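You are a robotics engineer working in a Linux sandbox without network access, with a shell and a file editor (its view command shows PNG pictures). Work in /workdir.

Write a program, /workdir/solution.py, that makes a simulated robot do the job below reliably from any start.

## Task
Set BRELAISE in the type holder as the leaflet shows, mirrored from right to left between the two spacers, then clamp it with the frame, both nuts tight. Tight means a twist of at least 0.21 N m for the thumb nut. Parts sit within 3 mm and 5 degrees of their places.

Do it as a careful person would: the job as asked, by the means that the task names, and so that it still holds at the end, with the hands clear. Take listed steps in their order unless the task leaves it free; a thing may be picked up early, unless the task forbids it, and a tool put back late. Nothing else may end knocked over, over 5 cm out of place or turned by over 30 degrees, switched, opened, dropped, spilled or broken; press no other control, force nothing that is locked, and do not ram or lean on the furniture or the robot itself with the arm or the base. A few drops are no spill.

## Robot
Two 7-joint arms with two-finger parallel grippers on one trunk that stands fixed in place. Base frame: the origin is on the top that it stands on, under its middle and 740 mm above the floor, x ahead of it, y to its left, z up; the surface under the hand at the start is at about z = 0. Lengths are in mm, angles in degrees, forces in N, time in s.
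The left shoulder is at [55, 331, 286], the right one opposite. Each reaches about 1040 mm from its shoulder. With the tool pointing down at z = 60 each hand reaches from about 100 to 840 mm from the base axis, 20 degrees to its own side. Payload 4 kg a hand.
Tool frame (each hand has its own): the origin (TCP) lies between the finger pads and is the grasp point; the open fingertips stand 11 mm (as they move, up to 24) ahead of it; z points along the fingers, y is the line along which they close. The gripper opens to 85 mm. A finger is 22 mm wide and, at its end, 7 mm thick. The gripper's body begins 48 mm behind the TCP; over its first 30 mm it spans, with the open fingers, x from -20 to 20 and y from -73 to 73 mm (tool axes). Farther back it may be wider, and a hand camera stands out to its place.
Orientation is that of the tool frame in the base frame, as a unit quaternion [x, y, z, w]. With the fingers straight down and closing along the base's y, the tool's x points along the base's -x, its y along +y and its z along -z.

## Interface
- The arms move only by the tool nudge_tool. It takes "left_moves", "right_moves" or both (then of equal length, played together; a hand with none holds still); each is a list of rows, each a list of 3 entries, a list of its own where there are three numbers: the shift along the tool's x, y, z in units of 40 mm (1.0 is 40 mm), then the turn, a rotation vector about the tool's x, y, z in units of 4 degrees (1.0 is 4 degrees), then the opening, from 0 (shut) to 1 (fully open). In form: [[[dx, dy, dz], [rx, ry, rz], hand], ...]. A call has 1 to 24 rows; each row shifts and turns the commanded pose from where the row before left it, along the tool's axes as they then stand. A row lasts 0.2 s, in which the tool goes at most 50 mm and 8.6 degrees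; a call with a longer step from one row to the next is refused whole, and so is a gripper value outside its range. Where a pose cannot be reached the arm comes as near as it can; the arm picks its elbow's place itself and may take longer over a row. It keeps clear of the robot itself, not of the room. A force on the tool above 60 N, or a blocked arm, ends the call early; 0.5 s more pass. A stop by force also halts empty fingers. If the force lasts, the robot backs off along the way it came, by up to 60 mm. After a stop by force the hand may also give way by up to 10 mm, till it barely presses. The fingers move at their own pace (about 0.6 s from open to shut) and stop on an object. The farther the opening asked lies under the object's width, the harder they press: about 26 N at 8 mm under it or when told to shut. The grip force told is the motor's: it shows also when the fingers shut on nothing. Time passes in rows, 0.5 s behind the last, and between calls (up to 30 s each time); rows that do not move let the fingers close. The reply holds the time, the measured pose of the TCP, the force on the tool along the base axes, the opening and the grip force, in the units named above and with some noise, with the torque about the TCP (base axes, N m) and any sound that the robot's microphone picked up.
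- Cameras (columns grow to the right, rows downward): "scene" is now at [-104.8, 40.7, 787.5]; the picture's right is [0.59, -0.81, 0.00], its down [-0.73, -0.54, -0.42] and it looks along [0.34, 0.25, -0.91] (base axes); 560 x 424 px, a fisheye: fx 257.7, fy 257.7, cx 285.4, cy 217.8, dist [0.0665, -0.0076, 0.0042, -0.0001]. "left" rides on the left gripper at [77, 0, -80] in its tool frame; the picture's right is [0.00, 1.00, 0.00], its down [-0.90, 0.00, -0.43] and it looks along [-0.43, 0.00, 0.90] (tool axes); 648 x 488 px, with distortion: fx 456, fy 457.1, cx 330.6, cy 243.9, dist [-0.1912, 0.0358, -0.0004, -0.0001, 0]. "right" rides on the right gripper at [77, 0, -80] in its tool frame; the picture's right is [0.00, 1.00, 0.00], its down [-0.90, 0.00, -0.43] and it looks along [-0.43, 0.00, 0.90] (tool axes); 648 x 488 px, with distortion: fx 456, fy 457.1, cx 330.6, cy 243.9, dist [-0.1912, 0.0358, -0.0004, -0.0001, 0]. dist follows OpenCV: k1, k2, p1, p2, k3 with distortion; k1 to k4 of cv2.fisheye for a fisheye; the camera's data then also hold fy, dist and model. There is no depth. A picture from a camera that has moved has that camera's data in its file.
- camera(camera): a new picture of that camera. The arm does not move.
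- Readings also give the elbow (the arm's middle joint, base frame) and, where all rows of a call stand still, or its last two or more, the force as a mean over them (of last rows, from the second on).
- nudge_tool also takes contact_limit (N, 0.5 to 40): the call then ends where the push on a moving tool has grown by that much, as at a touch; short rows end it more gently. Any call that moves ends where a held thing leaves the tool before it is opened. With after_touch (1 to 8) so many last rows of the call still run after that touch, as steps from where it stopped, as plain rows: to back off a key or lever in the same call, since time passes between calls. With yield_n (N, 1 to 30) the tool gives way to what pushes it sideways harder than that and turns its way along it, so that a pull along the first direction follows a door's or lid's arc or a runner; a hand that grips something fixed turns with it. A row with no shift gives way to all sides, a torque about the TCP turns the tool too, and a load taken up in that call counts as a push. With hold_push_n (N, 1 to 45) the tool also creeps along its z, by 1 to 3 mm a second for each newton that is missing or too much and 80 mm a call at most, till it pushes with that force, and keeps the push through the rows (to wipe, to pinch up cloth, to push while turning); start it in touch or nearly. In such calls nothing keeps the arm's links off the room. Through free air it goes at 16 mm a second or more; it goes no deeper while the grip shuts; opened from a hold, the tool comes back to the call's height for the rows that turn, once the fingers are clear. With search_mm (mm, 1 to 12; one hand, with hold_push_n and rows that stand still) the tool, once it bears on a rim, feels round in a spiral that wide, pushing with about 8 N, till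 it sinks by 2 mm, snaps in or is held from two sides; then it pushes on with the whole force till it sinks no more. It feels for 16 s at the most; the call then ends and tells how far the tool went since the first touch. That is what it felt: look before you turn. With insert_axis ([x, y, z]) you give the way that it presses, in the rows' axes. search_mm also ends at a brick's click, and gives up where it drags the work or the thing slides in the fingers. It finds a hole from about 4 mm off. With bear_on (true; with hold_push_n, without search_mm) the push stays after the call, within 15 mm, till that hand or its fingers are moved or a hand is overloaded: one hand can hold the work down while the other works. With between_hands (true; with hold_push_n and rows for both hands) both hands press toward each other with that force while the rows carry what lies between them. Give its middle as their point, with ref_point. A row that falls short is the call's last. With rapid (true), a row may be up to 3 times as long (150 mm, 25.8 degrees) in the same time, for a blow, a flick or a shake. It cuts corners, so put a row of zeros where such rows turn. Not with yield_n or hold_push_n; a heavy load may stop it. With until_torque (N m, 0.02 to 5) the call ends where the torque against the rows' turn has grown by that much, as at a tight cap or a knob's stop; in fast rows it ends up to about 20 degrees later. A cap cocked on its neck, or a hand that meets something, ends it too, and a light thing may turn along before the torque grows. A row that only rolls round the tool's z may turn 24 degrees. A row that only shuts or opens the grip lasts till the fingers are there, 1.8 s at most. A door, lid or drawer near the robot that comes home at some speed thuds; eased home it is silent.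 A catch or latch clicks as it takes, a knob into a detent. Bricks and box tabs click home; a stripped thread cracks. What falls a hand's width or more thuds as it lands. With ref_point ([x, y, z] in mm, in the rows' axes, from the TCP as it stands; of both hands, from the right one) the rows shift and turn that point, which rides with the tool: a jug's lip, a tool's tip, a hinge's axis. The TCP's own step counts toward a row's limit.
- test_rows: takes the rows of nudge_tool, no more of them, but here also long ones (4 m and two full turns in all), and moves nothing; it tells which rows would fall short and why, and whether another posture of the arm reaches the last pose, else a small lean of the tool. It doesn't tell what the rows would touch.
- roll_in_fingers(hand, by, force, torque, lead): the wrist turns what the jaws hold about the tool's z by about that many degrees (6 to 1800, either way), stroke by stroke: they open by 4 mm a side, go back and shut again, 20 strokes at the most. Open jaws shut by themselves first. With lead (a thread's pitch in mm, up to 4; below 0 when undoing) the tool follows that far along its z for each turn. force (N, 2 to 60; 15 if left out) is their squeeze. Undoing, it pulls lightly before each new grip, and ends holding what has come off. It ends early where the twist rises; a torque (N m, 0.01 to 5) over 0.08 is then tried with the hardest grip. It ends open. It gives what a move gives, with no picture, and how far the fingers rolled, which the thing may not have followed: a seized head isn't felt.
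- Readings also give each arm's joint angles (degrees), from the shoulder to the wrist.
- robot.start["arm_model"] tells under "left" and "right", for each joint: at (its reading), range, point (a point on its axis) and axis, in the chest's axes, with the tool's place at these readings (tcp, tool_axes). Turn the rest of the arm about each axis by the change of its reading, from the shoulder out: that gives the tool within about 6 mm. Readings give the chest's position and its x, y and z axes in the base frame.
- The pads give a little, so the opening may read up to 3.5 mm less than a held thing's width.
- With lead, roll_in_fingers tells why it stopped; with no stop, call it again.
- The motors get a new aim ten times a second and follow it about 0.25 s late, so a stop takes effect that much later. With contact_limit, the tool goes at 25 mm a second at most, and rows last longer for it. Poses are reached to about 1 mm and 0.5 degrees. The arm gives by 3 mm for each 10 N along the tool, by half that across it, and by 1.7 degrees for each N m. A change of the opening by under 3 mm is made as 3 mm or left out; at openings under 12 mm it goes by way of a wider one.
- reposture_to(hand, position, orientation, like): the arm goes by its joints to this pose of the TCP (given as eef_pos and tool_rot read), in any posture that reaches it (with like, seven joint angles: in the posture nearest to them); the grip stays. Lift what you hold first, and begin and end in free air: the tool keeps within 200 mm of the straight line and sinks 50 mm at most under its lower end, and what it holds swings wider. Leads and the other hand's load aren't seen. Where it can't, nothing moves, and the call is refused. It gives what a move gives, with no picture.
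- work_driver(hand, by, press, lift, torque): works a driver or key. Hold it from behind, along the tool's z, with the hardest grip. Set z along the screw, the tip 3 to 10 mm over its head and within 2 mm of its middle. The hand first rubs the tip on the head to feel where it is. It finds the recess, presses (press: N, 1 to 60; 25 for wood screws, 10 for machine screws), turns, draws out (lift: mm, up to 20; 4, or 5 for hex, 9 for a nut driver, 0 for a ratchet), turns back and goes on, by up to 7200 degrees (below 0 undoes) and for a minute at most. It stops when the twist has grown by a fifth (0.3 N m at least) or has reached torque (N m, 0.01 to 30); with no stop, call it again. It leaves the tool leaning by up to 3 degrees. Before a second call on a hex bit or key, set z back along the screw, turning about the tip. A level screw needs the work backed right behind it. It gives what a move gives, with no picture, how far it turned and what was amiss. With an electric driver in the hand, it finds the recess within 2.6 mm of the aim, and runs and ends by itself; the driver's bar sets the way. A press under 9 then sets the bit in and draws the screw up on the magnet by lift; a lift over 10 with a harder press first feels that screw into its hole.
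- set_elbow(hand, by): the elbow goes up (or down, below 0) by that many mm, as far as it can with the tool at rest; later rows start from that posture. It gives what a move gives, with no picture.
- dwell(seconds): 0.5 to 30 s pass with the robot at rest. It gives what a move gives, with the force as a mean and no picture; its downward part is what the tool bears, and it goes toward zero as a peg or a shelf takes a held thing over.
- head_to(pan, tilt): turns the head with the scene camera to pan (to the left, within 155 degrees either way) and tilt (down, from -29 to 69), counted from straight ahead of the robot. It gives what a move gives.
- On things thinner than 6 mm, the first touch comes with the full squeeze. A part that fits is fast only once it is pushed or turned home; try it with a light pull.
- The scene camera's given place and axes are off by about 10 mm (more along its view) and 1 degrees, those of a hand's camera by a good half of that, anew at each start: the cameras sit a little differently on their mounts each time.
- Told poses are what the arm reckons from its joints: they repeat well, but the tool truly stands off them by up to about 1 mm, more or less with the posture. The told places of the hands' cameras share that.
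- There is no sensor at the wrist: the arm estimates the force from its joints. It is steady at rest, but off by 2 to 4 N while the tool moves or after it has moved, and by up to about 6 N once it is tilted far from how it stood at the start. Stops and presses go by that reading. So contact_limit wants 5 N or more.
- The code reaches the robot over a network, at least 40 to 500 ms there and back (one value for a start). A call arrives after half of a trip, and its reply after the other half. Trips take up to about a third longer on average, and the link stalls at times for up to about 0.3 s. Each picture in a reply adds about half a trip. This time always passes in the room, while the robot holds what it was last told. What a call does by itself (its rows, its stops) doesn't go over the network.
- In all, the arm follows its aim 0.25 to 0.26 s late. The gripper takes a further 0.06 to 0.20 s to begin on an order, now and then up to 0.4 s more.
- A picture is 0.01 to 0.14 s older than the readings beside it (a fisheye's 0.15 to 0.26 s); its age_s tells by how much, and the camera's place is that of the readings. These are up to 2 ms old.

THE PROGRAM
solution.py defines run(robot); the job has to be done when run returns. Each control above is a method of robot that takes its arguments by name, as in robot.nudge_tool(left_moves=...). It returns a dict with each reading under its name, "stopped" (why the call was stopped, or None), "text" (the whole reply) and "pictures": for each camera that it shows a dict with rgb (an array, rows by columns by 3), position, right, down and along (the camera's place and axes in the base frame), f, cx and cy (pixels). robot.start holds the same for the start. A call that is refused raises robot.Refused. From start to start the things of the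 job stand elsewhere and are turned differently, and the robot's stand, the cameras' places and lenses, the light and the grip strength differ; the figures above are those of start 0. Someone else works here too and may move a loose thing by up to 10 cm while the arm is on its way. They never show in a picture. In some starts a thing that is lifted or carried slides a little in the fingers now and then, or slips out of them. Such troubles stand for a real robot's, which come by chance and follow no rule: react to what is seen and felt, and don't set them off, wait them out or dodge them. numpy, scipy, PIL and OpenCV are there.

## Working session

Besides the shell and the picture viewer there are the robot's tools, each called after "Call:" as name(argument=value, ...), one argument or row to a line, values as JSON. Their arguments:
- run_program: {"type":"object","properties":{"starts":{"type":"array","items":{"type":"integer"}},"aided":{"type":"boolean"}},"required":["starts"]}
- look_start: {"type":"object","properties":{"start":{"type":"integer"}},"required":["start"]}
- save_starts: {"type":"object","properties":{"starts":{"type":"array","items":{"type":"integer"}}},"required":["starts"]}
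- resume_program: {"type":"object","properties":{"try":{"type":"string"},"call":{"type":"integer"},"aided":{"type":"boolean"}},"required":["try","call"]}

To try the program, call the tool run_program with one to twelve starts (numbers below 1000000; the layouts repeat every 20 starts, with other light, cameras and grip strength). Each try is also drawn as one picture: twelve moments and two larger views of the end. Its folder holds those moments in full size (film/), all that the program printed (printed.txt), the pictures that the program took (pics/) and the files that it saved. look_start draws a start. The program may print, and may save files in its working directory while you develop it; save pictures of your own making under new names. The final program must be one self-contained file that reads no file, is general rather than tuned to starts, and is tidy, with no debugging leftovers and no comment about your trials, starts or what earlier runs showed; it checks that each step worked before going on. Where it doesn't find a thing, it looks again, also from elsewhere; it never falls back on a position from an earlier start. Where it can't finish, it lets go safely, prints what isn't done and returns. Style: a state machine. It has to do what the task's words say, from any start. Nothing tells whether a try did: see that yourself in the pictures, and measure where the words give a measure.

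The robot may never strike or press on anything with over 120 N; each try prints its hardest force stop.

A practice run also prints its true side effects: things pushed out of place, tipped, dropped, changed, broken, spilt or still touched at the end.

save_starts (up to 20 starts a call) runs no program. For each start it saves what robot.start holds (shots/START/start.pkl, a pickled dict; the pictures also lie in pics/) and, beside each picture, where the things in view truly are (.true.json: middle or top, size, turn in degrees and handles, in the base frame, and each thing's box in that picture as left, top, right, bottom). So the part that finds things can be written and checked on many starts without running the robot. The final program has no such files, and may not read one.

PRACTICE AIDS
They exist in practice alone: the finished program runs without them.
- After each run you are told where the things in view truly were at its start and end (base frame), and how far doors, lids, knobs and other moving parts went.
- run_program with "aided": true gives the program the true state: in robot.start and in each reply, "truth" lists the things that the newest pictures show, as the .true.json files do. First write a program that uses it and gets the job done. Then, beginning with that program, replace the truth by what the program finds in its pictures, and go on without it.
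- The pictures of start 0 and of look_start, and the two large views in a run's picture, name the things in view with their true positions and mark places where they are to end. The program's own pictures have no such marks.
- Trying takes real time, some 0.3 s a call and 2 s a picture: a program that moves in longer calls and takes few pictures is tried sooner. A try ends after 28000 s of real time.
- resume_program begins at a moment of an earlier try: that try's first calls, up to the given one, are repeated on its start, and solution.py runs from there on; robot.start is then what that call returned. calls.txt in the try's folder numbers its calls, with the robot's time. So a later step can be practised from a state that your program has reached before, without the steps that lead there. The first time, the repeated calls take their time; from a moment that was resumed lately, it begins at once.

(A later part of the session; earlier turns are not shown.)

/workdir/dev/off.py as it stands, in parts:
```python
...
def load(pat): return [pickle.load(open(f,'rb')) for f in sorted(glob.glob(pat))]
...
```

View /tmp/end0.png

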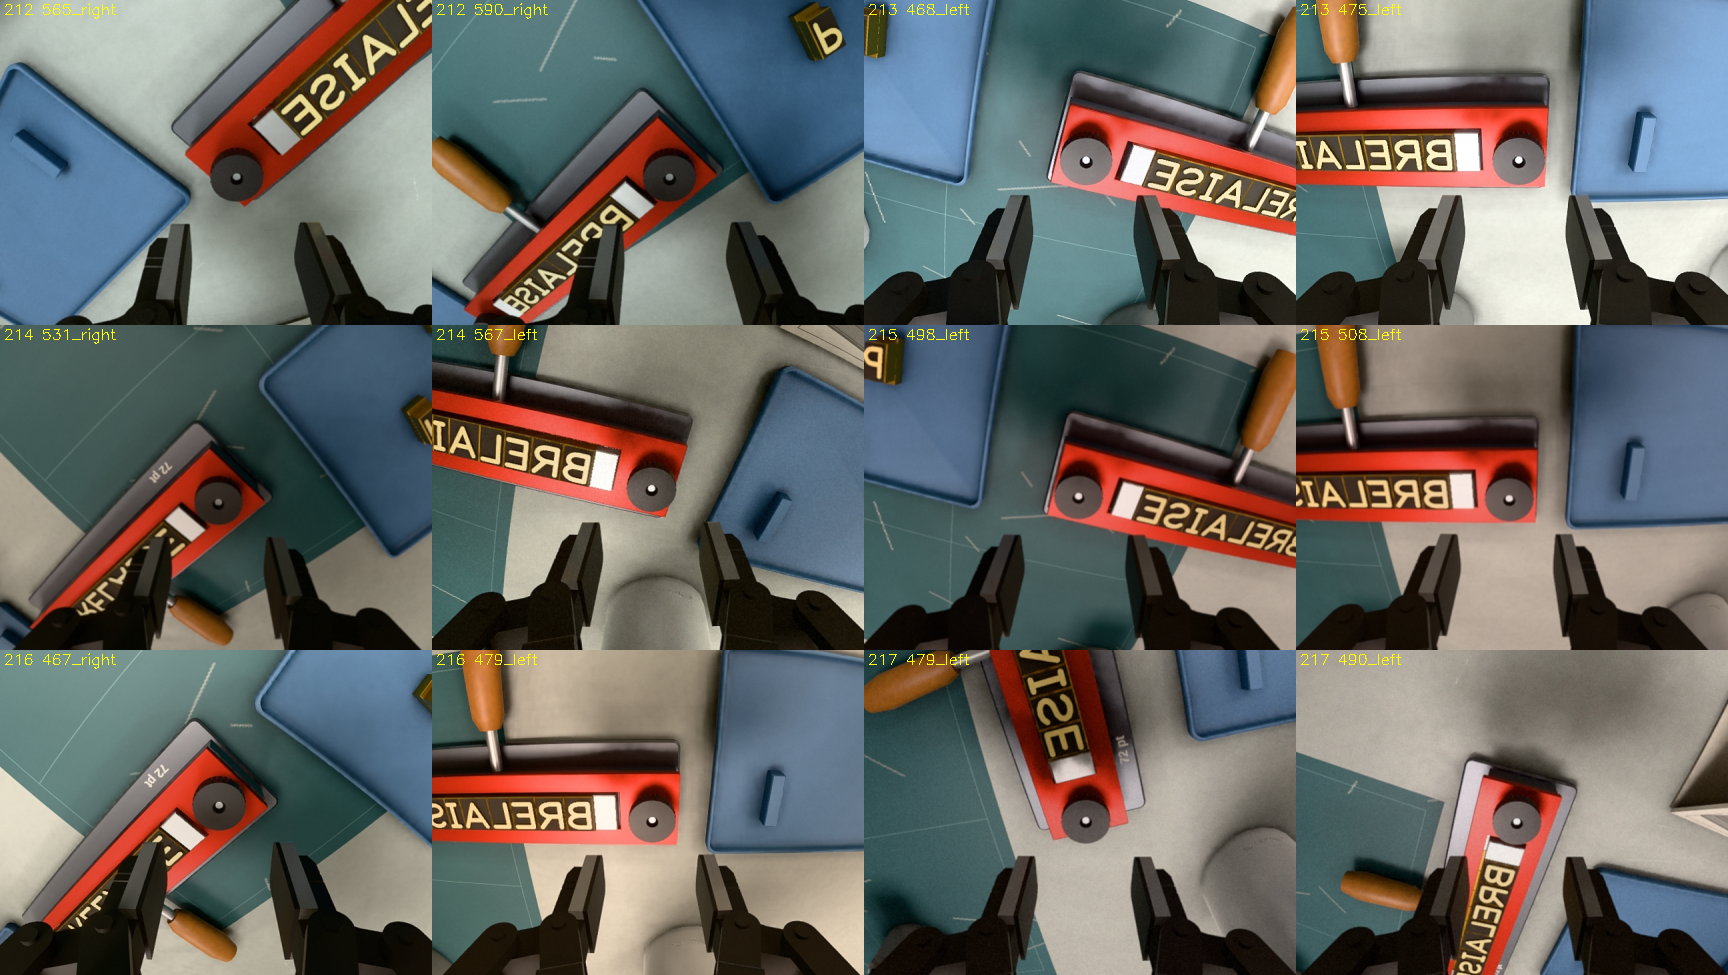

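View /tmp/end1.png

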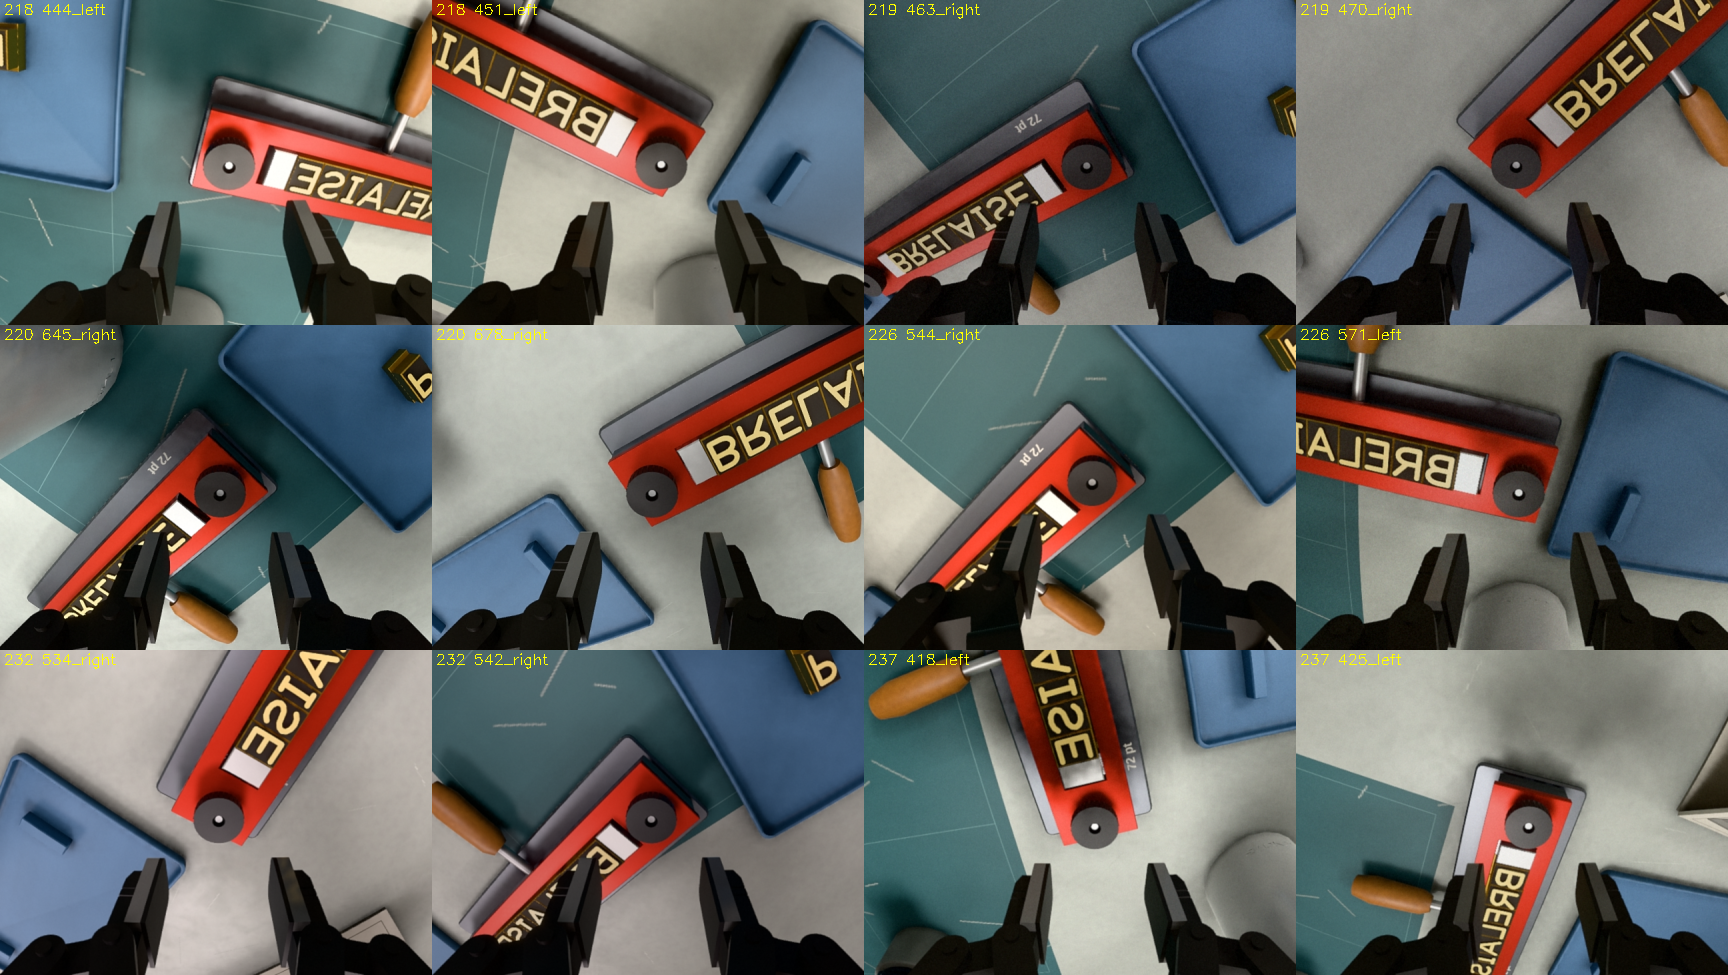

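```bash
cd /workdir; sed -n '/^465 /,/^495 /p' runs/028_start212/calls.txt | tr '\n' ';'; echo; python3 - <<'E'
import cv2,numpy as np,json
t=[]
for n in (516,527,534,544,547,557):
    f='/workdir/runs/028_start212/pics/%d_right'%n; j=json.load(open(f+'.json')); print(n,j['position'],j['right'],j['along'])
    im=cv2.resize(cv2.imread(f+'.png'),(540,407)); cv2.putText(im,str(n),(3,14),0,.5,(0,255,255),1); t.append(im)
cv2.imwrite('/tmp/a.png',np.vstack([np.hstack(t[:3]),np.hstack(t[3:])]))
E
grep -n "def rolling" -A34 dev/p7_plan.py; grep -n "def roller" -A16 dev/p7_plan.py
```

```text
465 1632.2 s roll_in_fingers;466 1633.5 s nudge_tool;467 1635.0 s nudge_tool;468 1637.4 s nudge_tool;469 1637.5 s camera;470 1640.8 s nudge_tool;471 1642.5 s nudge_tool;472 1708.6 s roll_in_fingers;473 1709.9 s nudge_tool;474 1710.8 s nudge_tool;475 1712.2 s nudge_tool;476 1727.8 s reposture_to;477 1730.7 s nudge_tool;478 1730.9 s camera;479 1734.2 s nudge_tool;480 1736.0 s nudge_tool;481 1736.2 s camera;482 1740.5 s nudge_tool;483 1740.7 s camera;484 1746.3 s nudge_tool;485 1746.5 s camera;486 1752.7 s nudge_tool;487 1752.9 s camera;488 1759.4 s nudge_tool;489 1759.5 s camera;490 1765.9 s nudge_tool;491 1766.0 s camera;492 1769.3 s nudge_tool;493 1771.0 s nudge_tool;494 1833.3 s roll_in_fingers;495 1834.5 s nudge_tool;
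516 [228.5, 86.5, 196.7] [0.7859, 0.6183, 0.0042] [0.2698, -0.3368, -0.9021]
527 [228.4, 86.7, 196.9] [0.7832, 0.6218, -0.0004] [0.2691, -0.3396, -0.9012]
534 [227.9, 86.1, 197.3] [0.782, 0.6233, 0.002] [0.2699, -0.3357, -0.9024]
544 [228.4, 86.2, 196.7] [0.7842, 0.6205, -0.0001] [0.2656, -0.336, -0.9036]
547 [228.5, 86.2, 197.7] [0.7843, 0.6204, 0.0001] [0.2658, -0.3359, -0.9036]
557 [204.5, 85.7, 196.9] [0.6233, 0.782, 0.0006] [0.3394, -0.2699, -0.9012]
250:    def rolling(self, arm, stud, grasp, boxes):
251-        """The cost of turning a nut with this arm, and the hand's best pose at the start of a stroke."""
252-        tools = stud @ turn(Z, range(0, 360, 15)) @ grasp.tool
253-        cost = self.effort(arm, tools)
254-        angles = arm.inverse(tools)[0]
255-        free = np.array([np.isfinite(c) and arm.room(a, boxes, grasp.width + 9) > 0 for c, a in zip(cost, angles)])
256-        swept = np.all([np.roll(free, k) for k in range(ROLL_SWEEP // 15 + 1)], 0)
257-        cost = np.where(swept, cost + 0.2 * np.abs(angles[:, 6] + ROLL_SWEEP / 2), np.inf)
258-        return cost.min(), tools[cost.argmin()]
259-
260-    def roller(self, seat, busy):
261-        """The arm that best turns a nut on its stud, and its pose at the start of a stroke."""
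262-        boxes = Boxes([box for thing in self.bench.things() for box in thing.boxes()
263-                       if thing.shape is not NUT])
264-        options = [(*self.rolling(arm, seat, mounting_grasps(NUT)[0], boxes), arm) for arm in self.arms]
265-        cost, tool, arm = min(options, key=lambda option: option[0] + 60 * (option[2] is not busy))
266-        if not np.isfinite(cost):
267-            raise Trouble("no hand can turn the nut")
268-        return arm, tool
269-
270-    def mountings(self, place):
271-        """(cost, arm, grasp) for each way in which the part can be mounted."""
272-        ways = [(self.mounting_effort(arm, grasp, place) + grasp.cost, arm, grasp)
273-                for arm in self.arms for grasp in mounting_grasps(place.shape)]
274-        return [way for way in ways if np.isfinite(way[0])]
275-
276-    def direct(self, part, ways, busy):
277-        """Options (cost, arm, grasp, pose of the part) that take it straight to its place, the best first."""
278-        options, poses = [], part.pose @ alike_poses(part.shape)
279-        for cost, arm, grasp in ways if part.upright() else ():
280-            efforts = self.effort(arm, poses @ grasp.tool) + cost + 30 * (arm is not busy)
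281-            options += [(effort, arm, grasp, where) for effort, where in zip(efforts, poses) if np.isfinite(effort)]
282-        return sorted(options, key=first_of)
283-
284-    def best_move(self, parts, place, busy):
260:    def roller(self, seat, busy):
261-        """The arm that best turns a nut on its stud, and its pose at the start of a stroke."""
262-        boxes = Boxes([box for thing in self.bench.things() for box in thing.boxes()
263-                       if thing.shape is not NUT])
264-        options = [(*self.rolling(arm, seat, mounting_grasps(NUT)[0], boxes), arm) for arm in self.arms]
265-        cost, tool, arm = min(options, key=lambda option: option[0] + 60 * (option[2] is not busy))
266-        if not np.isfinite(cost):
267-            raise Trouble("no hand can turn the nut")
268-        return arm, tool
269-
270-    def mountings(self, place):
271-        """(cost, arm, grasp) for each way in which the part can be mounted."""
272-        ways = [(self.mounting_effort(arm, grasp, place) + grasp.cost, arm, grasp)
273-                for arm in self.arms for grasp in mounting_grasps(place.shape)]
274-        return [way for way in ways if np.isfinite(way[0])]
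275-
276-    def direct(self, part, ways, busy):
```

View /tmp/a.png

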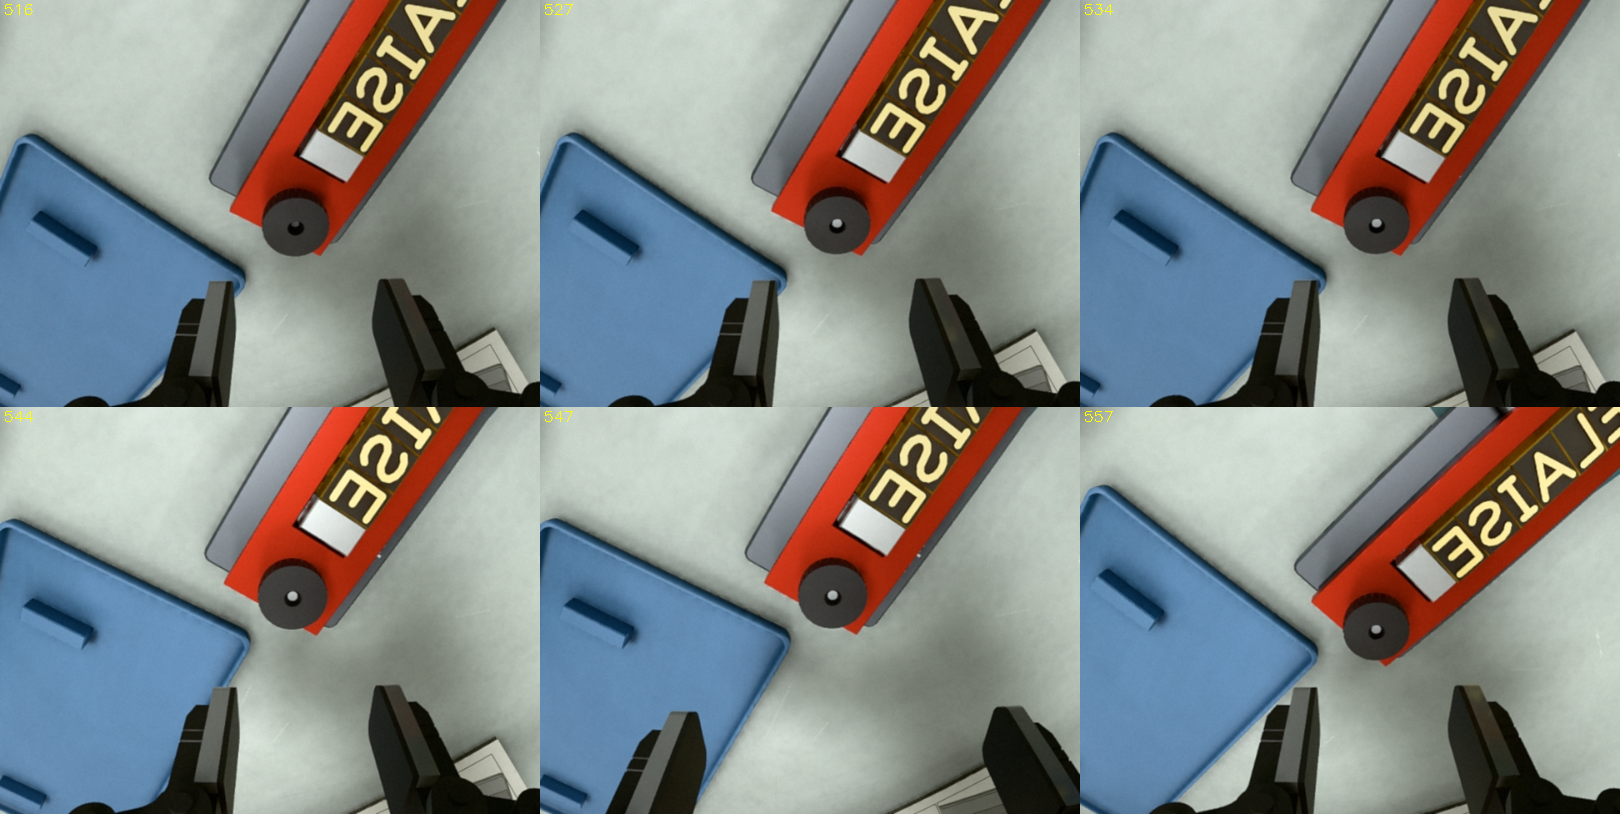

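```bash
cd /workdir; cp solution.py final_028.py; md5sum final_028.py; cat > solution.py <<'E'
import numpy as np
def show(tag, r):
    print('--', tag, r.get('stopped'))
    print('\n'.join(l for l in r['text'].split('\n') if not l.startswith(('left', 'chest', 'head')))[:900])
    print([(t['name'], t['centre'], t['yaw']) for t in r.get('truth') or [] if 'holder' in t['name'] or 'clamp tray' in t['name'] or 'nut' in t['name']])
def run(robot):
    show('start', robot.start)
    show('scene', robot.camera(camera='scene'))
    show('right', robot.camera(camera='right'))
    w = robot.start['right_gripper_width']; g = (w + 2) / 85
    show('grip', robot.nudge_tool(right_moves=[[[0, 0, 0], [0, 0, 0], g]] * 3))
    show('up', robot.nudge_tool(right_moves=[[[0, 0, -14 / 40], [0, 0, 0], g]] * 4))
    show('scene', robot.camera(camera='scene'))
E
```

```text
b51c8e57293b1390228f65aa559dfa08  final_028.py
```

Call:
resume_program(
  try="028_start212",
  call=472,
  aided=true,
)

```text
start 212: the program ran to its end; ended at 1719 s after 5 calls; force stops 0; side effects: none; picture: runs/029_start212/film.png
truly, at the start (base frame, mm): type holder middle [223.0, 126.0, 22.0], turned 98.0 degrees; letter b block middle [300.0, 406.0, 16.0], turned -94.0 degrees; letter r block middle [233.0, 318.0, 16.0], turned -94.0 degrees; letter e block middle [297.0, 361.0, 16.0], turned -94.0 degrees; letter l block middle [239.0, 410.0, 16.0], turned -94.0 degrees; letter a block middle [302.0, 452.0, 16.0], turned -94.0 degrees; letter e block middle [294.0, 315.0, 16.0], turned -94.0 degrees; blank spacer middle [175.0, 368.0, 14.0], turned -94.0 degrees; blank spacer middle [172.0, 322.0, 14.0], turned -94.0 degrees; clamp frame middle [192.0, -167.0, 19.0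], turned -90.0 degrees; thumb nut middle [263.0, -97.0, 12.0], turned -90.0 degrees; thumb nut middle [263.0, -177.0, 12.0], turned -90.0 degrees; face cloth middle [246.0, 616.0, 18.0], its own corners [[344.0, 704.0, 16.0], [155.0, 705.0, 7.0], [146.0, 553.0, 7.0], [344.0, 526.0, 11.0]], 39% lying open; face cloth tray middle [245.0, 615.0, 20.0], turned -90.0 degrees; foil type leaflet middle [507.0, -195.0, 133.0], turned -104.0 degrees; brass type tray middle [237.0, 387.0, 6.0], turned -94.0 degrees
truly, at the end (base frame, mm): type holder middle [223.0, 126.0, 22.0], turned 98.0 degrees; letter b block middle [253.0, 192.0, 28.0], turned 98.0 degrees; letter r block middle [256.0, 174.0, 28.0], turned 98.0 degrees; letter e block middle [270.0, 73.0, 28.0], turned 98.0 degrees; letter l block middle [261.0, 140.0, 28.0], turned 98.0 degrees; letter a block middle [264.0, 122.0, 28.0], turned 98.0 degrees; letter i block middle [266.0, 105.0, 28.0], turned 98.0 degrees; letter s block middle [268.0, 91.0, 28.0], turned -82.0 degrees; letter e block middle [259.0, 156.0, 28.0], turned 98.0 degrees; blank spacer middle [251.0, 208.0, 26.0], turned -82.0 degrees; blank spacer middle [367.0, 132.0, 7.0], turned 167.0 degrees; clamp frame middle [261.0, 132.0, 29.0], turned -82.0 degrees; thumb nut middle [277.0, 27.0, 39.0], turned 144.0 degrees; thumb nut middle [247.0, 237.0, 40.0], turned 75.0 degrees; type clamp tray middle [220.0, -167.0, 8.0], turned -90.0 degrees; foil type leaflet middle [507.0, -195.0, 133.0], turned -104.0 degrees
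-- start None
clock: 1715.4
right_eef_pos: [276.9, 26.8, 65.7]
right_tool_rot: [0.771, -0.637, -0.003, -0.003]
right_ft_force: [-0.3, -0.6, 0.8]
right_mean force: [-0.27, -0.37, 0.91]
right_ft_torque: [-0.21, -0.03, 0.05]
right_gripper_width: 41.0
right_gripper_force: 0.1
right_joint angles: [77.9, 36.2, 28.2, 111.9, -27.5, 38.1, -111.5]
right_elbow: [119.0, -86.1, 624.1]
fingers rolled: 659.0
strokes: 8
[('type holder', [223.0, 126.0, 22.0], 98.0), ('thumb nut', [277.0, 27.0, 39.0], 144.0), ('thumb nut', [247.0, 237.0, 40.0], 75.0), ('type clamp tray', [220.0, -167.0, 8.0], -90.0)]
-- scene None
taken
[('type holder', [223.0, 126.0, 22.0], 98.0), ('thumb nut', [277.0, 27.0, 39.0], 144.0), ('thumb nut', [247.0, 237.0, 40.0], 75.0), ('type clamp tray', [220.0, -167.0, 8.0], -90.0)]
-- right None
taken
[('type holder', [223.0, 126.0, 22.0], 98.0), ('thumb nut', [277.0, 27.0, 39.0], 144.0), ('thumb nut', [247.0, 237.0, 40.0], 75.0), ('type clamp tray', [220.0, -167.0, 8.0], -90.0)]
-- grip None
clock: 1717.3
right_eef_pos: [276.9, 26.8, 65.6]
right_tool_rot: [0.771, -0.637, -0.003, -0.003]
right_ft_force: [-0.2, -0.5, 1.0]
right_mean force: [-0.26, -0.53, 0.89]
right_ft_torque: [-0.21, -0.06, 0.04]
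right_gripper_width: 44.5
right_gripper_force: 0.0
right_joint angles: [77.9, 36.2, 28.2, 112.0, -27.5, 38.1, -111.5]
right_elbow: [119.0, -86.1, 624.1]
right joints allow a turn about the tool's z of: [100.0, -360.0]
[('type holder', [223.0, 126.0, 22.0], 98.0), ('thumb nut', [277.0, 27.0, 39.0], 144.0), ('thumb nut', [247.0, 237.0, 40.0], 75.0), ('type clamp tray', [220.0, -167.0, 8.0], -90.0)]
-- up None
clock: 1718.8
right_eef_pos: [276.9, 26.2, 121.6]
right_tool_rot: [0.77, -0.637, -0.001, -0.002]
right_ft_force: [-1.3, -0.8, 0.4]
right_ft_torque: [-0.19, -0.14, -0.13]
right_gripper_width: 44.5
right_gripper_force: 0.0
right_joint angles: [81.3, 30.3, 32.6, 108.9, -22.1, 46.8, -116.2]
right_elbow: [99.0, -118.0, 646.9]
right joints allow a turn about the tool's z of: [90.0, -360.0]
[('type holder', [223.0, 126.0, 22.0], 98.0), ('thumb nut', [277.0, 27.0, 39.0], 144.0), ('thumb nut', [247.0, 237.0, 40.0], 75.0), ('type clamp tray', [220.0, -167.0, 8.0], -90.0)]
-- scene None
taken
[('type holder', [223.0, 126.0, 22.0], 98.0), ('thumb nut', [277.0, 27.0, 39.0], 144.0), ('thumb nut', [247.0, 237.0, 40.0], 75.0), ('type clamp tray', [220.0, -167.0, 8.0], -90.0)]
```

```bash
cd /workdir; cp final_028.py solution.py; ls -la runs/028_start212 | head; sed -n '/^class Arm/,$p' dev/p2_arm.py
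```

```text
total 1728
drwxr-xr-x   4 agent agent    4096 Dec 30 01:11 .
drwxr-xr-x 167 agent agent    4096 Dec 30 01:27 ..
-rw-r--r--   1 agent agent   11925 Jan  1  1970 calls.txt
drwxr-xr-x   2 agent agent    4096 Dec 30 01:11 film
-rw-r--r--   1 agent agent 1582716 Jan  1  1970 film.png
drwxr-xr-x   2 agent agent   12288 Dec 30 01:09 pics
-rw-r--r--   1 agent agent     181 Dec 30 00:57 printed.txt
-rw-r--r--   1 agent agent  142003 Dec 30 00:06 solution.py
class Arm:
    """One arm. Plans keep the elbow straight above the line from shoulder to wrist."""

    def __init__(self, link, name):
        self.link, self.name = link, name
        start = link.reading
        model = start["arm_model"][name]
        point = np.array(model["point"] + [model["tcp"]]) + start["chest position"]
        axis = np.array(model["axis"])
        self.shoulder = np.array([*point[0, :2], point[1, 2]])
        links = [(point[end] - point[end - 2]) @ axis[end - 1] for end in (3, 5, 7)]
        self.upper, self.fore, self.hand = np.abs(links)
        self.sign = np.ones(7)
        self.sign[::2] = np.sign([axis[0, 2], *links])
        self.side = np.sign(self.shoulder[1])
        self.aim = self.pose()
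        self.opening = FULL_OPENING
        self.camera = HandCamera(start["pictures"][name], self.aim)
        self.load = None
        self.parking = shift(*self.shoulder[:2]) @ turn(Z, 80 * self.side) @ flat(380, 0, 300, 180) @ DOWN
        self.parked = False
        self.other = None

    def read(self, what):
        return np.array(self.link.reading[f"{self.name}_{what}"], float)

    def pose(self):
        return pose(Rotation.from_quat(self.read("tool_rot")).as_matrix(), self.read("eef_pos"))

    def angles(self):
        return self.read("joint angles") * self.sign

    def width(self):
        return float(self.read("gripper_width"))

    def forward(self, angles):
        """Elbow, wrist and tool pose at these joint angles."""
        a = np.moveaxis(angles, -1, 0)
        elbow = shift(*self.shoulder) @ turn(Z, a[0]) @ turn(Y, a[1]) @ shift(z=self.upper)
        wrist = elbow @ turn(Z, a[2]) @ turn(Y, a[3]) @ shift(z=self.fore)
        tool = wrist @ turn(Z, a[4]) @ turn(Y, a[5]) @ turn(Z, a[6] + 180) @ shift(z=self.hand)
        return elbow[..., :3, 3], wrist[..., :3, 3], tool

    def inverse(self, tools, like=None):
        """Joint angles for tool poses, and whether they lie well within the joints' ranges."""
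        tools = np.asarray(tools)
        reach = tools[..., :3, 3] - self.hand * tools[..., :3, 2] - self.shoulder
        bend = np.arccos(np.clip(((reach ** 2).sum(-1) - self.upper ** 2 - self.fore ** 2)
                                 / (2 * self.upper * self.fore), -1, 1))
        lean = (np.arctan2(norm(reach[..., :2], axis=-1), reach[..., 2])
                - np.arctan2(self.fore * np.sin(bend), self.upper + self.fore * np.cos(bend)))
        a1, a2, a4 = np.degrees([np.arctan2(reach[..., 1], reach[..., 0]), lean, bend])
        rest = turn(Y, -a2 - a4) @ turn(Z, -a1) @ tools @ turn(Z, 180)
        a5, a6, a7 = np.degrees([np.arctan2(rest[..., 1, 2], rest[..., 0, 2]),
                                 np.arccos(np.clip(rest[..., 2, 2], -1, 1)),
                                 np.arctan2(rest[..., 2, 1], -rest[..., 2, 0])])
        plain = np.stack([a1, a2, 0 * a1, a4, a5, a6, a7], -1)
        flipped = np.stack([a1, a2, 0 * a1, a4, wrap(a5 + 180), -a6, wrap(a7 + 180)], -1)
        if like is None:
            flip = np.abs(a5) > 90
        else:
            flip = np.abs(flipped - like).sum(-1) < np.abs(plain - like).sum(-1)
        angles = np.where(flip[..., None], flipped, plain)
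        fits = (np.abs(angles) <= JOINT_LIMITS).all(-1) & (a4 > STRAIGHTEST_ELBOW)
        return angles, fits & (norm(reach[..., :2], axis=-1) > 110)

    def reaches(self, stroke):
        """Whether the arm can follow strokes (..., poses, 4, 4) in one posture; also the first angles."""
        angles, fits = self.inverse(stroke)
        smooth = np.ptp(angles, axis=-2).max(-1) < 50
        handy = (np.abs(angles[..., 4]) < 82) & (np.abs(angles[..., 5]) > 10)
        return (fits & handy).all(-1) & smooth, angles[..., 0, :]

    def capsules(self, parked=False):
        """The arm as it now stands, or as it stands when parked, as capsules (from, to, radius)."""
        angles = self.inverse(self.parking)[0] if parked else self.angles()
        elbow, wrist, tool = self.forward(angles)
        housing = apply(shift(*self.shoulder) @ turn(Z, angles[0]), [(0, -15, 0), (0, 15, 0)])
        across = apply(tool, [(0, -45, -50), (0, 45, -50), (-20, 0, -110), (60, 0, -110), (0, 0, -60)])
        return [(*housing, 47), (self.shoulder, elbow, 50), (elbow, wrist, 48), (wrist, across[4], 46),
                (across[0], across[1], 32), (across[2], across[3], 50), (across[4], tool[:3, 3], 45)]

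    @cached_property
    def parked_capsules(self):
        return self.capsules(parked=True)[:3]

    def body(self):
        columns = [(arm.shoulder * [1, 1, 0], arm.shoulder, 46) for arm in (self, self.other)]
        return columns + [(np.array(a, float), np.array(b, float), radius) for a, b, radius in MAST]

    def room(self, angles, boxes, opening, load=None, now=False):
        """The least room that arm, hand and load have; the other arm is taken as parked unless `now`."""
        elbow, wrist, tool = self.forward(np.atleast_2d(angles))
        spheres = hand_spheres(round(opening, 1))
        count = len(spheres)
        if load is not None:
            spheres = np.vstack([spheres, load])
        hand = apply(tool, spheres[:, :3])
        links = [apply(tool, [(0, 0, -self.hand * k) for k in (0.6, 0.73, 0.86, 1)])]
        links += [(wrist + (elbow - wrist) * k)[:, None] for k in np.linspace(0.15, 1, 7)]
        points = np.concatenate([hand] + links, 1)
        radius = np.r_[spheres[:, 3], [44] * 3, [47] * 8]
        margin = np.r_[spheres[:, 4], [10] * 11]
        free = np.minimum(boxes.distance(points.reshape(-1, 3)).reshape(points.shape[:2]), points[..., 2])
        least = (free - radius - margin).min()
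        for a, b, size in self.body() + (self.other.capsules() if now else self.other.parked_capsules):
            least = min(least, (to_segment(points, a, b) - radius).min() - size - BODY_MARGIN)
        own = to_segment(hand[:, :count], self.shoulder, elbow[:, None]) - radius[:count]
        return min(least, own.min() - 48 - BODY_MARGIN)

    def rows(self, poses):
        rows, last = [], self.aim
        for tool in poses:
            step = untwist(inv(last) @ tool)
            rows.append([(step[:3] / 40).tolist(), (step[3:] / 4).tolist(), self.opening / FULL_OPENING])
            last = tool
        return rows

    def follow(self, poses, **options):
        """Go through these poses, one a row. Returns why the arm stopped early, or None."""
        for first in range(0, len(poses), 24):
            part = poses[first:first + 24]
            reply = self.link.call("nudge_tool", **{f"{self.name}_moves": self.rows(part)}, **options)
            why = reply["stopped"] or ("out of reach" if "out of reach" in reply["text"] else None)
            self.aim = self.pose() if why else part[-1]
            if why:
                return why
        return None

    def line(self, tool, step=25.0, rest=0, **options):
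        """Go straight to a pose, at most `step` mm a row, and stand still for `rest` rows."""
        distance, angle = gap(self.aim, tool)
        count = max(1, int(np.ceil(max(distance / step, angle / 8))))
        return self.follow(between(self.aim, tool, count) + [tool] * rest, **options)

    def move(self, tool, step=25.0):
        """Go straight to a pose, where nothing should be in the way."""
        if max(gap(self.aim, tool)) > 0.05:
            self.expect(self.line(tool, step))
            self.expect(norm(self.lag()) > 4.5 and "something is in its way")

    def lag(self):
        """How far the hand stands off its aim; it gives way to what it presses on."""
        return self.pose()[:3, 3] - self.aim[:3, 3]

    def expect(self, why):
        if why:
            raise Trouble(f"the {self.name} hand was stopped: {why}")

    def grip(self, opening, rest=1):
        self.opening = float(np.clip(opening, 0, FULL_OPENING))
        return self.follow([self.aim] * rest)

    def path(self, corners):
        """Joint angles along a way by the joints, eased at both ends, a row's worth apart."""
        legs = []
        for a, b in zip(corners, corners[1:]):
            fine = a + (b - a) * np.linspace(0, 1, 25)[:, None]
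            tools = self.forward(fine)[2]
            distance, angle = np.max([gap(p, q) for p, q in zip(tools, tools[1:])], 0) * 24
            stride = 46 if self.load is None else 24
            count = int(np.ceil(max(distance / stride, angle / 8, np.abs(b - a).max() / 10, 1)))
            speed = np.r_[0.5, np.ones(count), 0.4, 0.15]
            legs.append(a + (b - a) * (np.cumsum(speed) / speed.sum())[:, None])
        return legs

    def ways(self, here, goal):
        """Ways by the joints from one posture to another, each as its corners, the plain ones first."""
        ends = self.forward(np.array([here, goal]))[2]
        share = np.linspace(0, 1, 5)[1:-1, None]
        ways = [[here, goal]]
        for rise in (35, 80, 150, 240):
            (up, over), fits = self.inverse(shift(z=rise) @ ends, np.array([here, goal]))
            if fits.all():
                ways += [[here, *by, goal] for by in ([(up + over) / 2], [up], [over], [up, over])]
            by = here + (goal - here) * share
            for _ in range(8):
                tools = self.forward(by)[2]
                tools[:, :3, 3] = ends[0, :3, 3] + share * (ends[1] - ends[0])[:3, 3] + [0, 0, rise]
                by[:, :4] = self.inverse(tools)[0][:, :4]
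            ways += [[here, *by, goal]] * int(by[:, 3].min() > STRAIGHTEST_ELBOW)
        chance = np.random.default_rng(0)
        for spread in np.linspace(0.3, 1.5, 150):
            swerve = chance.normal([0, -10, 0, 0, 0, 0, 0], [25, 15, 0, 20, 20, 20, 50])
            ways.append([here, here + (goal - here) * chance.random(7) + spread * swerve, goal])
        return [way for way in ways if all((np.abs(by) < JOINT_LIMITS).all() for by in way[1:-1])]

    def route(self, goal, boxes):
        """Corners, in joint angles, of a clear way from here to the goal. A load keeps near the straight line."""
        here = self.inverse(self.aim, self.angles())[0]
        opening = max(self.opening, self.width())
        slack = min(0.0, self.room(np.array([here, goal]), boxes, opening, self.load, now=True))

        def clear(a, b):
            span = max(np.abs(b - a)[:4].max() / 1.5, np.abs(b - a)[4:].max() / 4)
            return self.room(np.linspace(a, b, int(span) + 3), boxes, opening, self.load, now=True) >= slack - 0.5

        def straying(way):
            points = self.forward(np.vstack([np.linspace(a, b, 5) for a, b in zip(way, way[1:])]))[2][:, :3, 3]
            return max(to_segment(points, points[0], points[-1]).max(), STRAY)

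        if clear(here, goal) and (self.load is None or straying([here, goal]) <= STRAY):
            return [here, goal]
        ways = self.ways(here, goal)
        for way in ways if self.load is None else sorted(ways, key=straying):
            if all(clear(a, b) for a, b in zip(way, way[1:])):
                return way
        raise NoWay(f"no clear way for the {self.name} hand")

    def reposture(self, angles):
        tool = self.forward(angles)[2]
        try:
            reply = self.link.call("reposture_to", hand=self.name, position=tool[:3, 3].tolist(),
                                   orientation=Rotation.from_matrix(tool[:3, :3]).as_quat().tolist(),
                                   like=(angles * self.sign).tolist())
        except self.link.robot.Refused:
            return "out of reach"
        self.aim = self.pose() if reply["stopped"] else tool
        return reply["stopped"]

    def travel(self, tool, boxes):
        """Go to a pose on a clear way, and end in the planned posture."""
        goal, _ = self.inverse(tool)
        corners = self.route(goal, boxes)
        if np.abs(self.angles() - corners[0]).max() > 30:
            self.reposture(corners[0])
        why, legs = None, self.path(corners)
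        way = np.vstack(legs)
        if np.abs(way[:, 5]).min() > 14 and np.abs(way[:, 6]).max() < 165:
            why = self.follow(list(self.forward(way)[2]) + [tool])
        else:
            for leg in legs:
                parts = int(np.ceil(np.abs(leg[-1] - leg[0])[:6].max() / 60)) or 1
                for part in np.array_split(leg, parts):
                    why = why or self.reposture(part[-1])
        if why in (None, "out of reach") and (why or np.abs(self.angles() - goal).max() > 22):
            why = self.reposture(goal) and why
        self.expect(why)
        if norm(self.lag()) > 1.3:
            self.aim = self.pose()


class Link:
    """The calls to the robot, with the newest readings."""

    def __init__(self, robot):
        self.robot, self.reading = robot, robot.start

    def call(self, control, **arguments):
        reply = getattr(self.robot, control)(**arguments)
        if "clock" in reply:
            self.reading = reply
        return reply

    def picture(self, camera):
        return self.call("camera", camera=camera)["pictures"][camera]
```

```bash
cd /workdir; sed -n 26,110p dev/p8_hands.py; sed -n 1,60p dev/p2_arm.py
```

```text
        self.looks = []     # where the camera stood when it looked for something

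    def hold(self, part):
        """Take note of what the fingers hold; it needs room to tip in them."""
        self.held = part
        self.arm.load = part and np.vstack([load_spheres(part.shape, turn(Y, tip) @ part.pose) for tip in (-12, 0, 12)])

    def holds(self):
        return self.held is not None and self.arm.width() > 6

    def aloft(self, arm, tool):
        """A pose, raised until hand and load clear what may lie on the table."""
        spheres = hand_spheres(round(max(arm.opening, arm.width()), 1))
        spheres = spheres if arm.load is None else np.vstack([spheres, arm.load])
        lowest = (apply(tool, spheres[:, :3])[:, 2] - spheres[:, 3]).min()
        return shift(z=max(SAFE_HEIGHT - lowest, 0)) @ tool

    def rise(self, arm):
        """Go straight up into the clear, as far as the arm can."""
        tool = self.aloft(arm, arm.aim)
        why = arm.line(tool, step=14) if tool[2, 3] > arm.aim[2, 3] + 1 else None
        arm.expect(why != "out of reach" and why)

    def go(self, tool, arm=None):
        """Rise, travel and come down to a pose."""
        arm = arm or self.arm
        distance, angle = gap(arm.aim, tool)
        if distance > 20 or angle > 12:
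            self.rise(arm)
            arm.travel(self.aloft(arm, tool), self.bench.boxes(extra=[UNSEEN_PARTS]))
        arm.move(tool)

    def park(self, arm):
        if arm.parked:
            return
        if self.bench:
            self.go(arm.parking, arm)
        else:
            arm.move(shift(z=max(350 - arm.aim[2, 3], 0)) @ arm.aim)
            arm.travel(arm.parking, UNSEEN_ROOM)
        arm.parked = True

    def engage(self, arm):
        self.park(arm.other)
        self.arm, arm.parked = arm, False
        if not arm.camera.calibrated:
            self.calibrate()
        return arm

    def calibrate(self):
        """Find the place of the hand's camera from its fingers, seen against bare table."""
        arm, boxes = self.arm, self.bench.boxes(extra=[UNSEEN_PARTS])
        for x, y, _ in self.bench.spots(70, [arm.shoulder + [400, 0, 0], self.bench.holder.middle()])[:8]:
            tools = shift(x, y, 105) @ turn(Z, range(0, 360, 30)) @ DOWN @ shift(55)
            angles, fits = arm.inverse(tools)
            for k in np.argsort(strain(angles) + np.abs(angles - arm.angles()).max(1)):
                if fits[k] and arm.room(angles[k], boxes, FULL_OPENING) > 0:
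                    self.go(tools[k])
                    shots = []
                    for opening in (FULL_OPENING, 38):
                        arm.grip(opening, 4)
                        shots.append((self.link.picture(arm.name), arm.width()))
                    if arm.camera.calibrate(shots):
                        return
                    break
        raise Trouble(f"the {arm.name} camera doesn't show its fingers plainly")

    def survey(self, pan, tilt):
        """The head's view of the table."""
        self.link.call("head_to", pan=pan, tilt=tilt)
        self.link.call("dwell", seconds=0.5)
        picture = self.link.picture("scene")
        view = View(picture, told_pose(picture))
        view.hide_capsules(self.arm.body() + self.arm.capsules() + self.arm.other.capsules())
        return view

    def observe(self):
        """Take a picture with the working hand, and bring what is known up to date."""
        arm = self.arm
        view = arm.camera.view(self.link.picture(arm.name), arm.pose(), arm.width())
        view.hide_capsules(arm.body() + arm.other.capsules())
        if self.held:
            self.hold(see_held(view, self.held) or self.held)
            for box in Thing(self.held.shape, view.tool @ self.held.pose).boxes(0.5):
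                view.hide(corners_of([box]))
# ---------------------------------------------------------------------------------------------
# The arms: shape, reach and motion
# ---------------------------------------------------------------------------------------------

FULL_OPENING = 85.0
JOINT_LIMITS = np.array([160, 120, 175, 141.5, 150, 112, 158])
STRAIGHTEST_ELBOW = 24
BODY_MARGIN = 12.5
STRAY = 130.0   # how far a load may freely swing off the straight line
MAST = [((0, 0, 0), (0, 0, 12), 45), ((-25, 0, 85), (35, 0, 85), 28), ((0, 0, 100), (-160, 0, 750), 28)]


class Trouble(Exception):
    """A step did not work out as planned."""


class NoWay(Trouble):
    """No clear way leads to a pose."""


def fingertip(opening):
    """How far the fingertips stand ahead of the TCP; the fingers swing on a four-bar linkage."""
    return np.sqrt(57.15 ** 2 - (opening / 2 - 6) ** 2) - 32.45


@lru_cache(256)
def hand_spheres(opening):
    """The hand as spheres (x, y, z, radius, margin) in the tool frame."""
    tip, half = fingertip(opening), opening / 2
    finger = [(x, half + 3.2, tip - back, 3.3, 0) for x in (-7.7, -2.6, 2.6, 7.7) for back in (8, 14, 22, 33)]
    finger += [(x, half + 3.2, tip - 3.3, 3.3, 0) for x in (-6.4, 0, 6.4)]
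    finger += [(x, half + y, tip - back, 1, 0) for x in (-10, 10) for y in (1, 5.5) for back in (4.5, 9, 15)]
    finger += [(x, half + 8.5, tip - back, 5.5, 0) for x in (-2.5, 2.5) for back in (11, 19, 28)]
    finger += [(x, half + 7, tip - 44, 9, 1) for x in (-11, 11)]
    finger += [(x, half + 23, tip - 48, 10, 1) for x in (-5, 5)]
    finger += [(0, 50 + 0.15 * opening, back, 13, 1) for back in (-48, -68, -88)] + [(0, 20, -62, 22, 1)]
    finger = np.array(finger)
    body = [(0, 0, -105, 40, 0), (0, 0, -140, 41, 0), (-36, -13, -87, 18, 0), (-36, 13, -87, 18, 0)]
    body += [(81, 0, -89, 22, 4)] + [(54, y, -148, 19, 1) for y in (-30, 0, 30)]
    return np.vstack([finger, finger * [1, -1, 1, 1, 1], body])


class Arm:
    """One arm. Plans keep the elbow straight above the line from shoulder to wrist."""

    def __init__(self, link, name):
        self.link, self.name = link, name
        start = link.reading
        model = start["arm_model"][name]
        point = np.array(model["point"] + [model["tcp"]]) + start["chest position"]
        axis = np.array(model["axis"])
        self.shoulder = np.array([*point[0, :2], point[1, 2]])
        links = [(point[end] - point[end - 2]) @ axis[end - 1] for end in (3, 5, 7)]
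        self.upper, self.fore, self.hand = np.abs(links)
        self.sign = np.ones(7)
        self.sign[::2] = np.sign([axis[0, 2], *links])
        self.side = np.sign(self.shoulder[1])
        self.aim = self.pose()
        self.opening = FULL_OPENING
        self.camera = HandCamera(start["pictures"][name], self.aim)
```

```bash
cd /workdir; md5sum solution.py final_028.py; wc -l solution.py; ls; ls dev
```

```text
b51c8e57293b1390228f65aa559dfa08  solution.py
b51c8e57293b1390228f65aa559dfa08  final_028.py
2860 solution.py
dev
dev_bak1
dev_bak2
dev_bak3
dev_bak4
dev_bak5
dev_bak6
dev_bak7
dev_bak8
final_028.py
pics
runs
shots
solution.py
start0
base0.py
build.sh
dbg.py
dbg2.py
ed.py
ends.py
exp1.py
exp2.py
exp3.py
exp4.py
exp5.py
exp6.py
geofit.py
held_stats.py
idstat.py
inject.py
inject2.py
kin0.py
ld.py
lg.sh
off.py
p0_head.py
p1_geom.py
p2_arm.py
p3_cam.py
p4_things.py
p5_see.py
p6_bench.py
p7_plan.py
p8_hands.py
p9_job.py
resume.sh
scr.py
sm.sh
st.sh
t4.py
t7.py
t_col.py
t_frame.py
t_frame2.py
t_frame3.py
t_id.py
t_leg.py
t_move.py
t_nut.py
t_nut2.py
t_odd.py
t_plan.py
t_route.py
t_slip.py
t_table.py
t_tray.py
t_tray2.py
tr.sh
twist.py
unused.py
```

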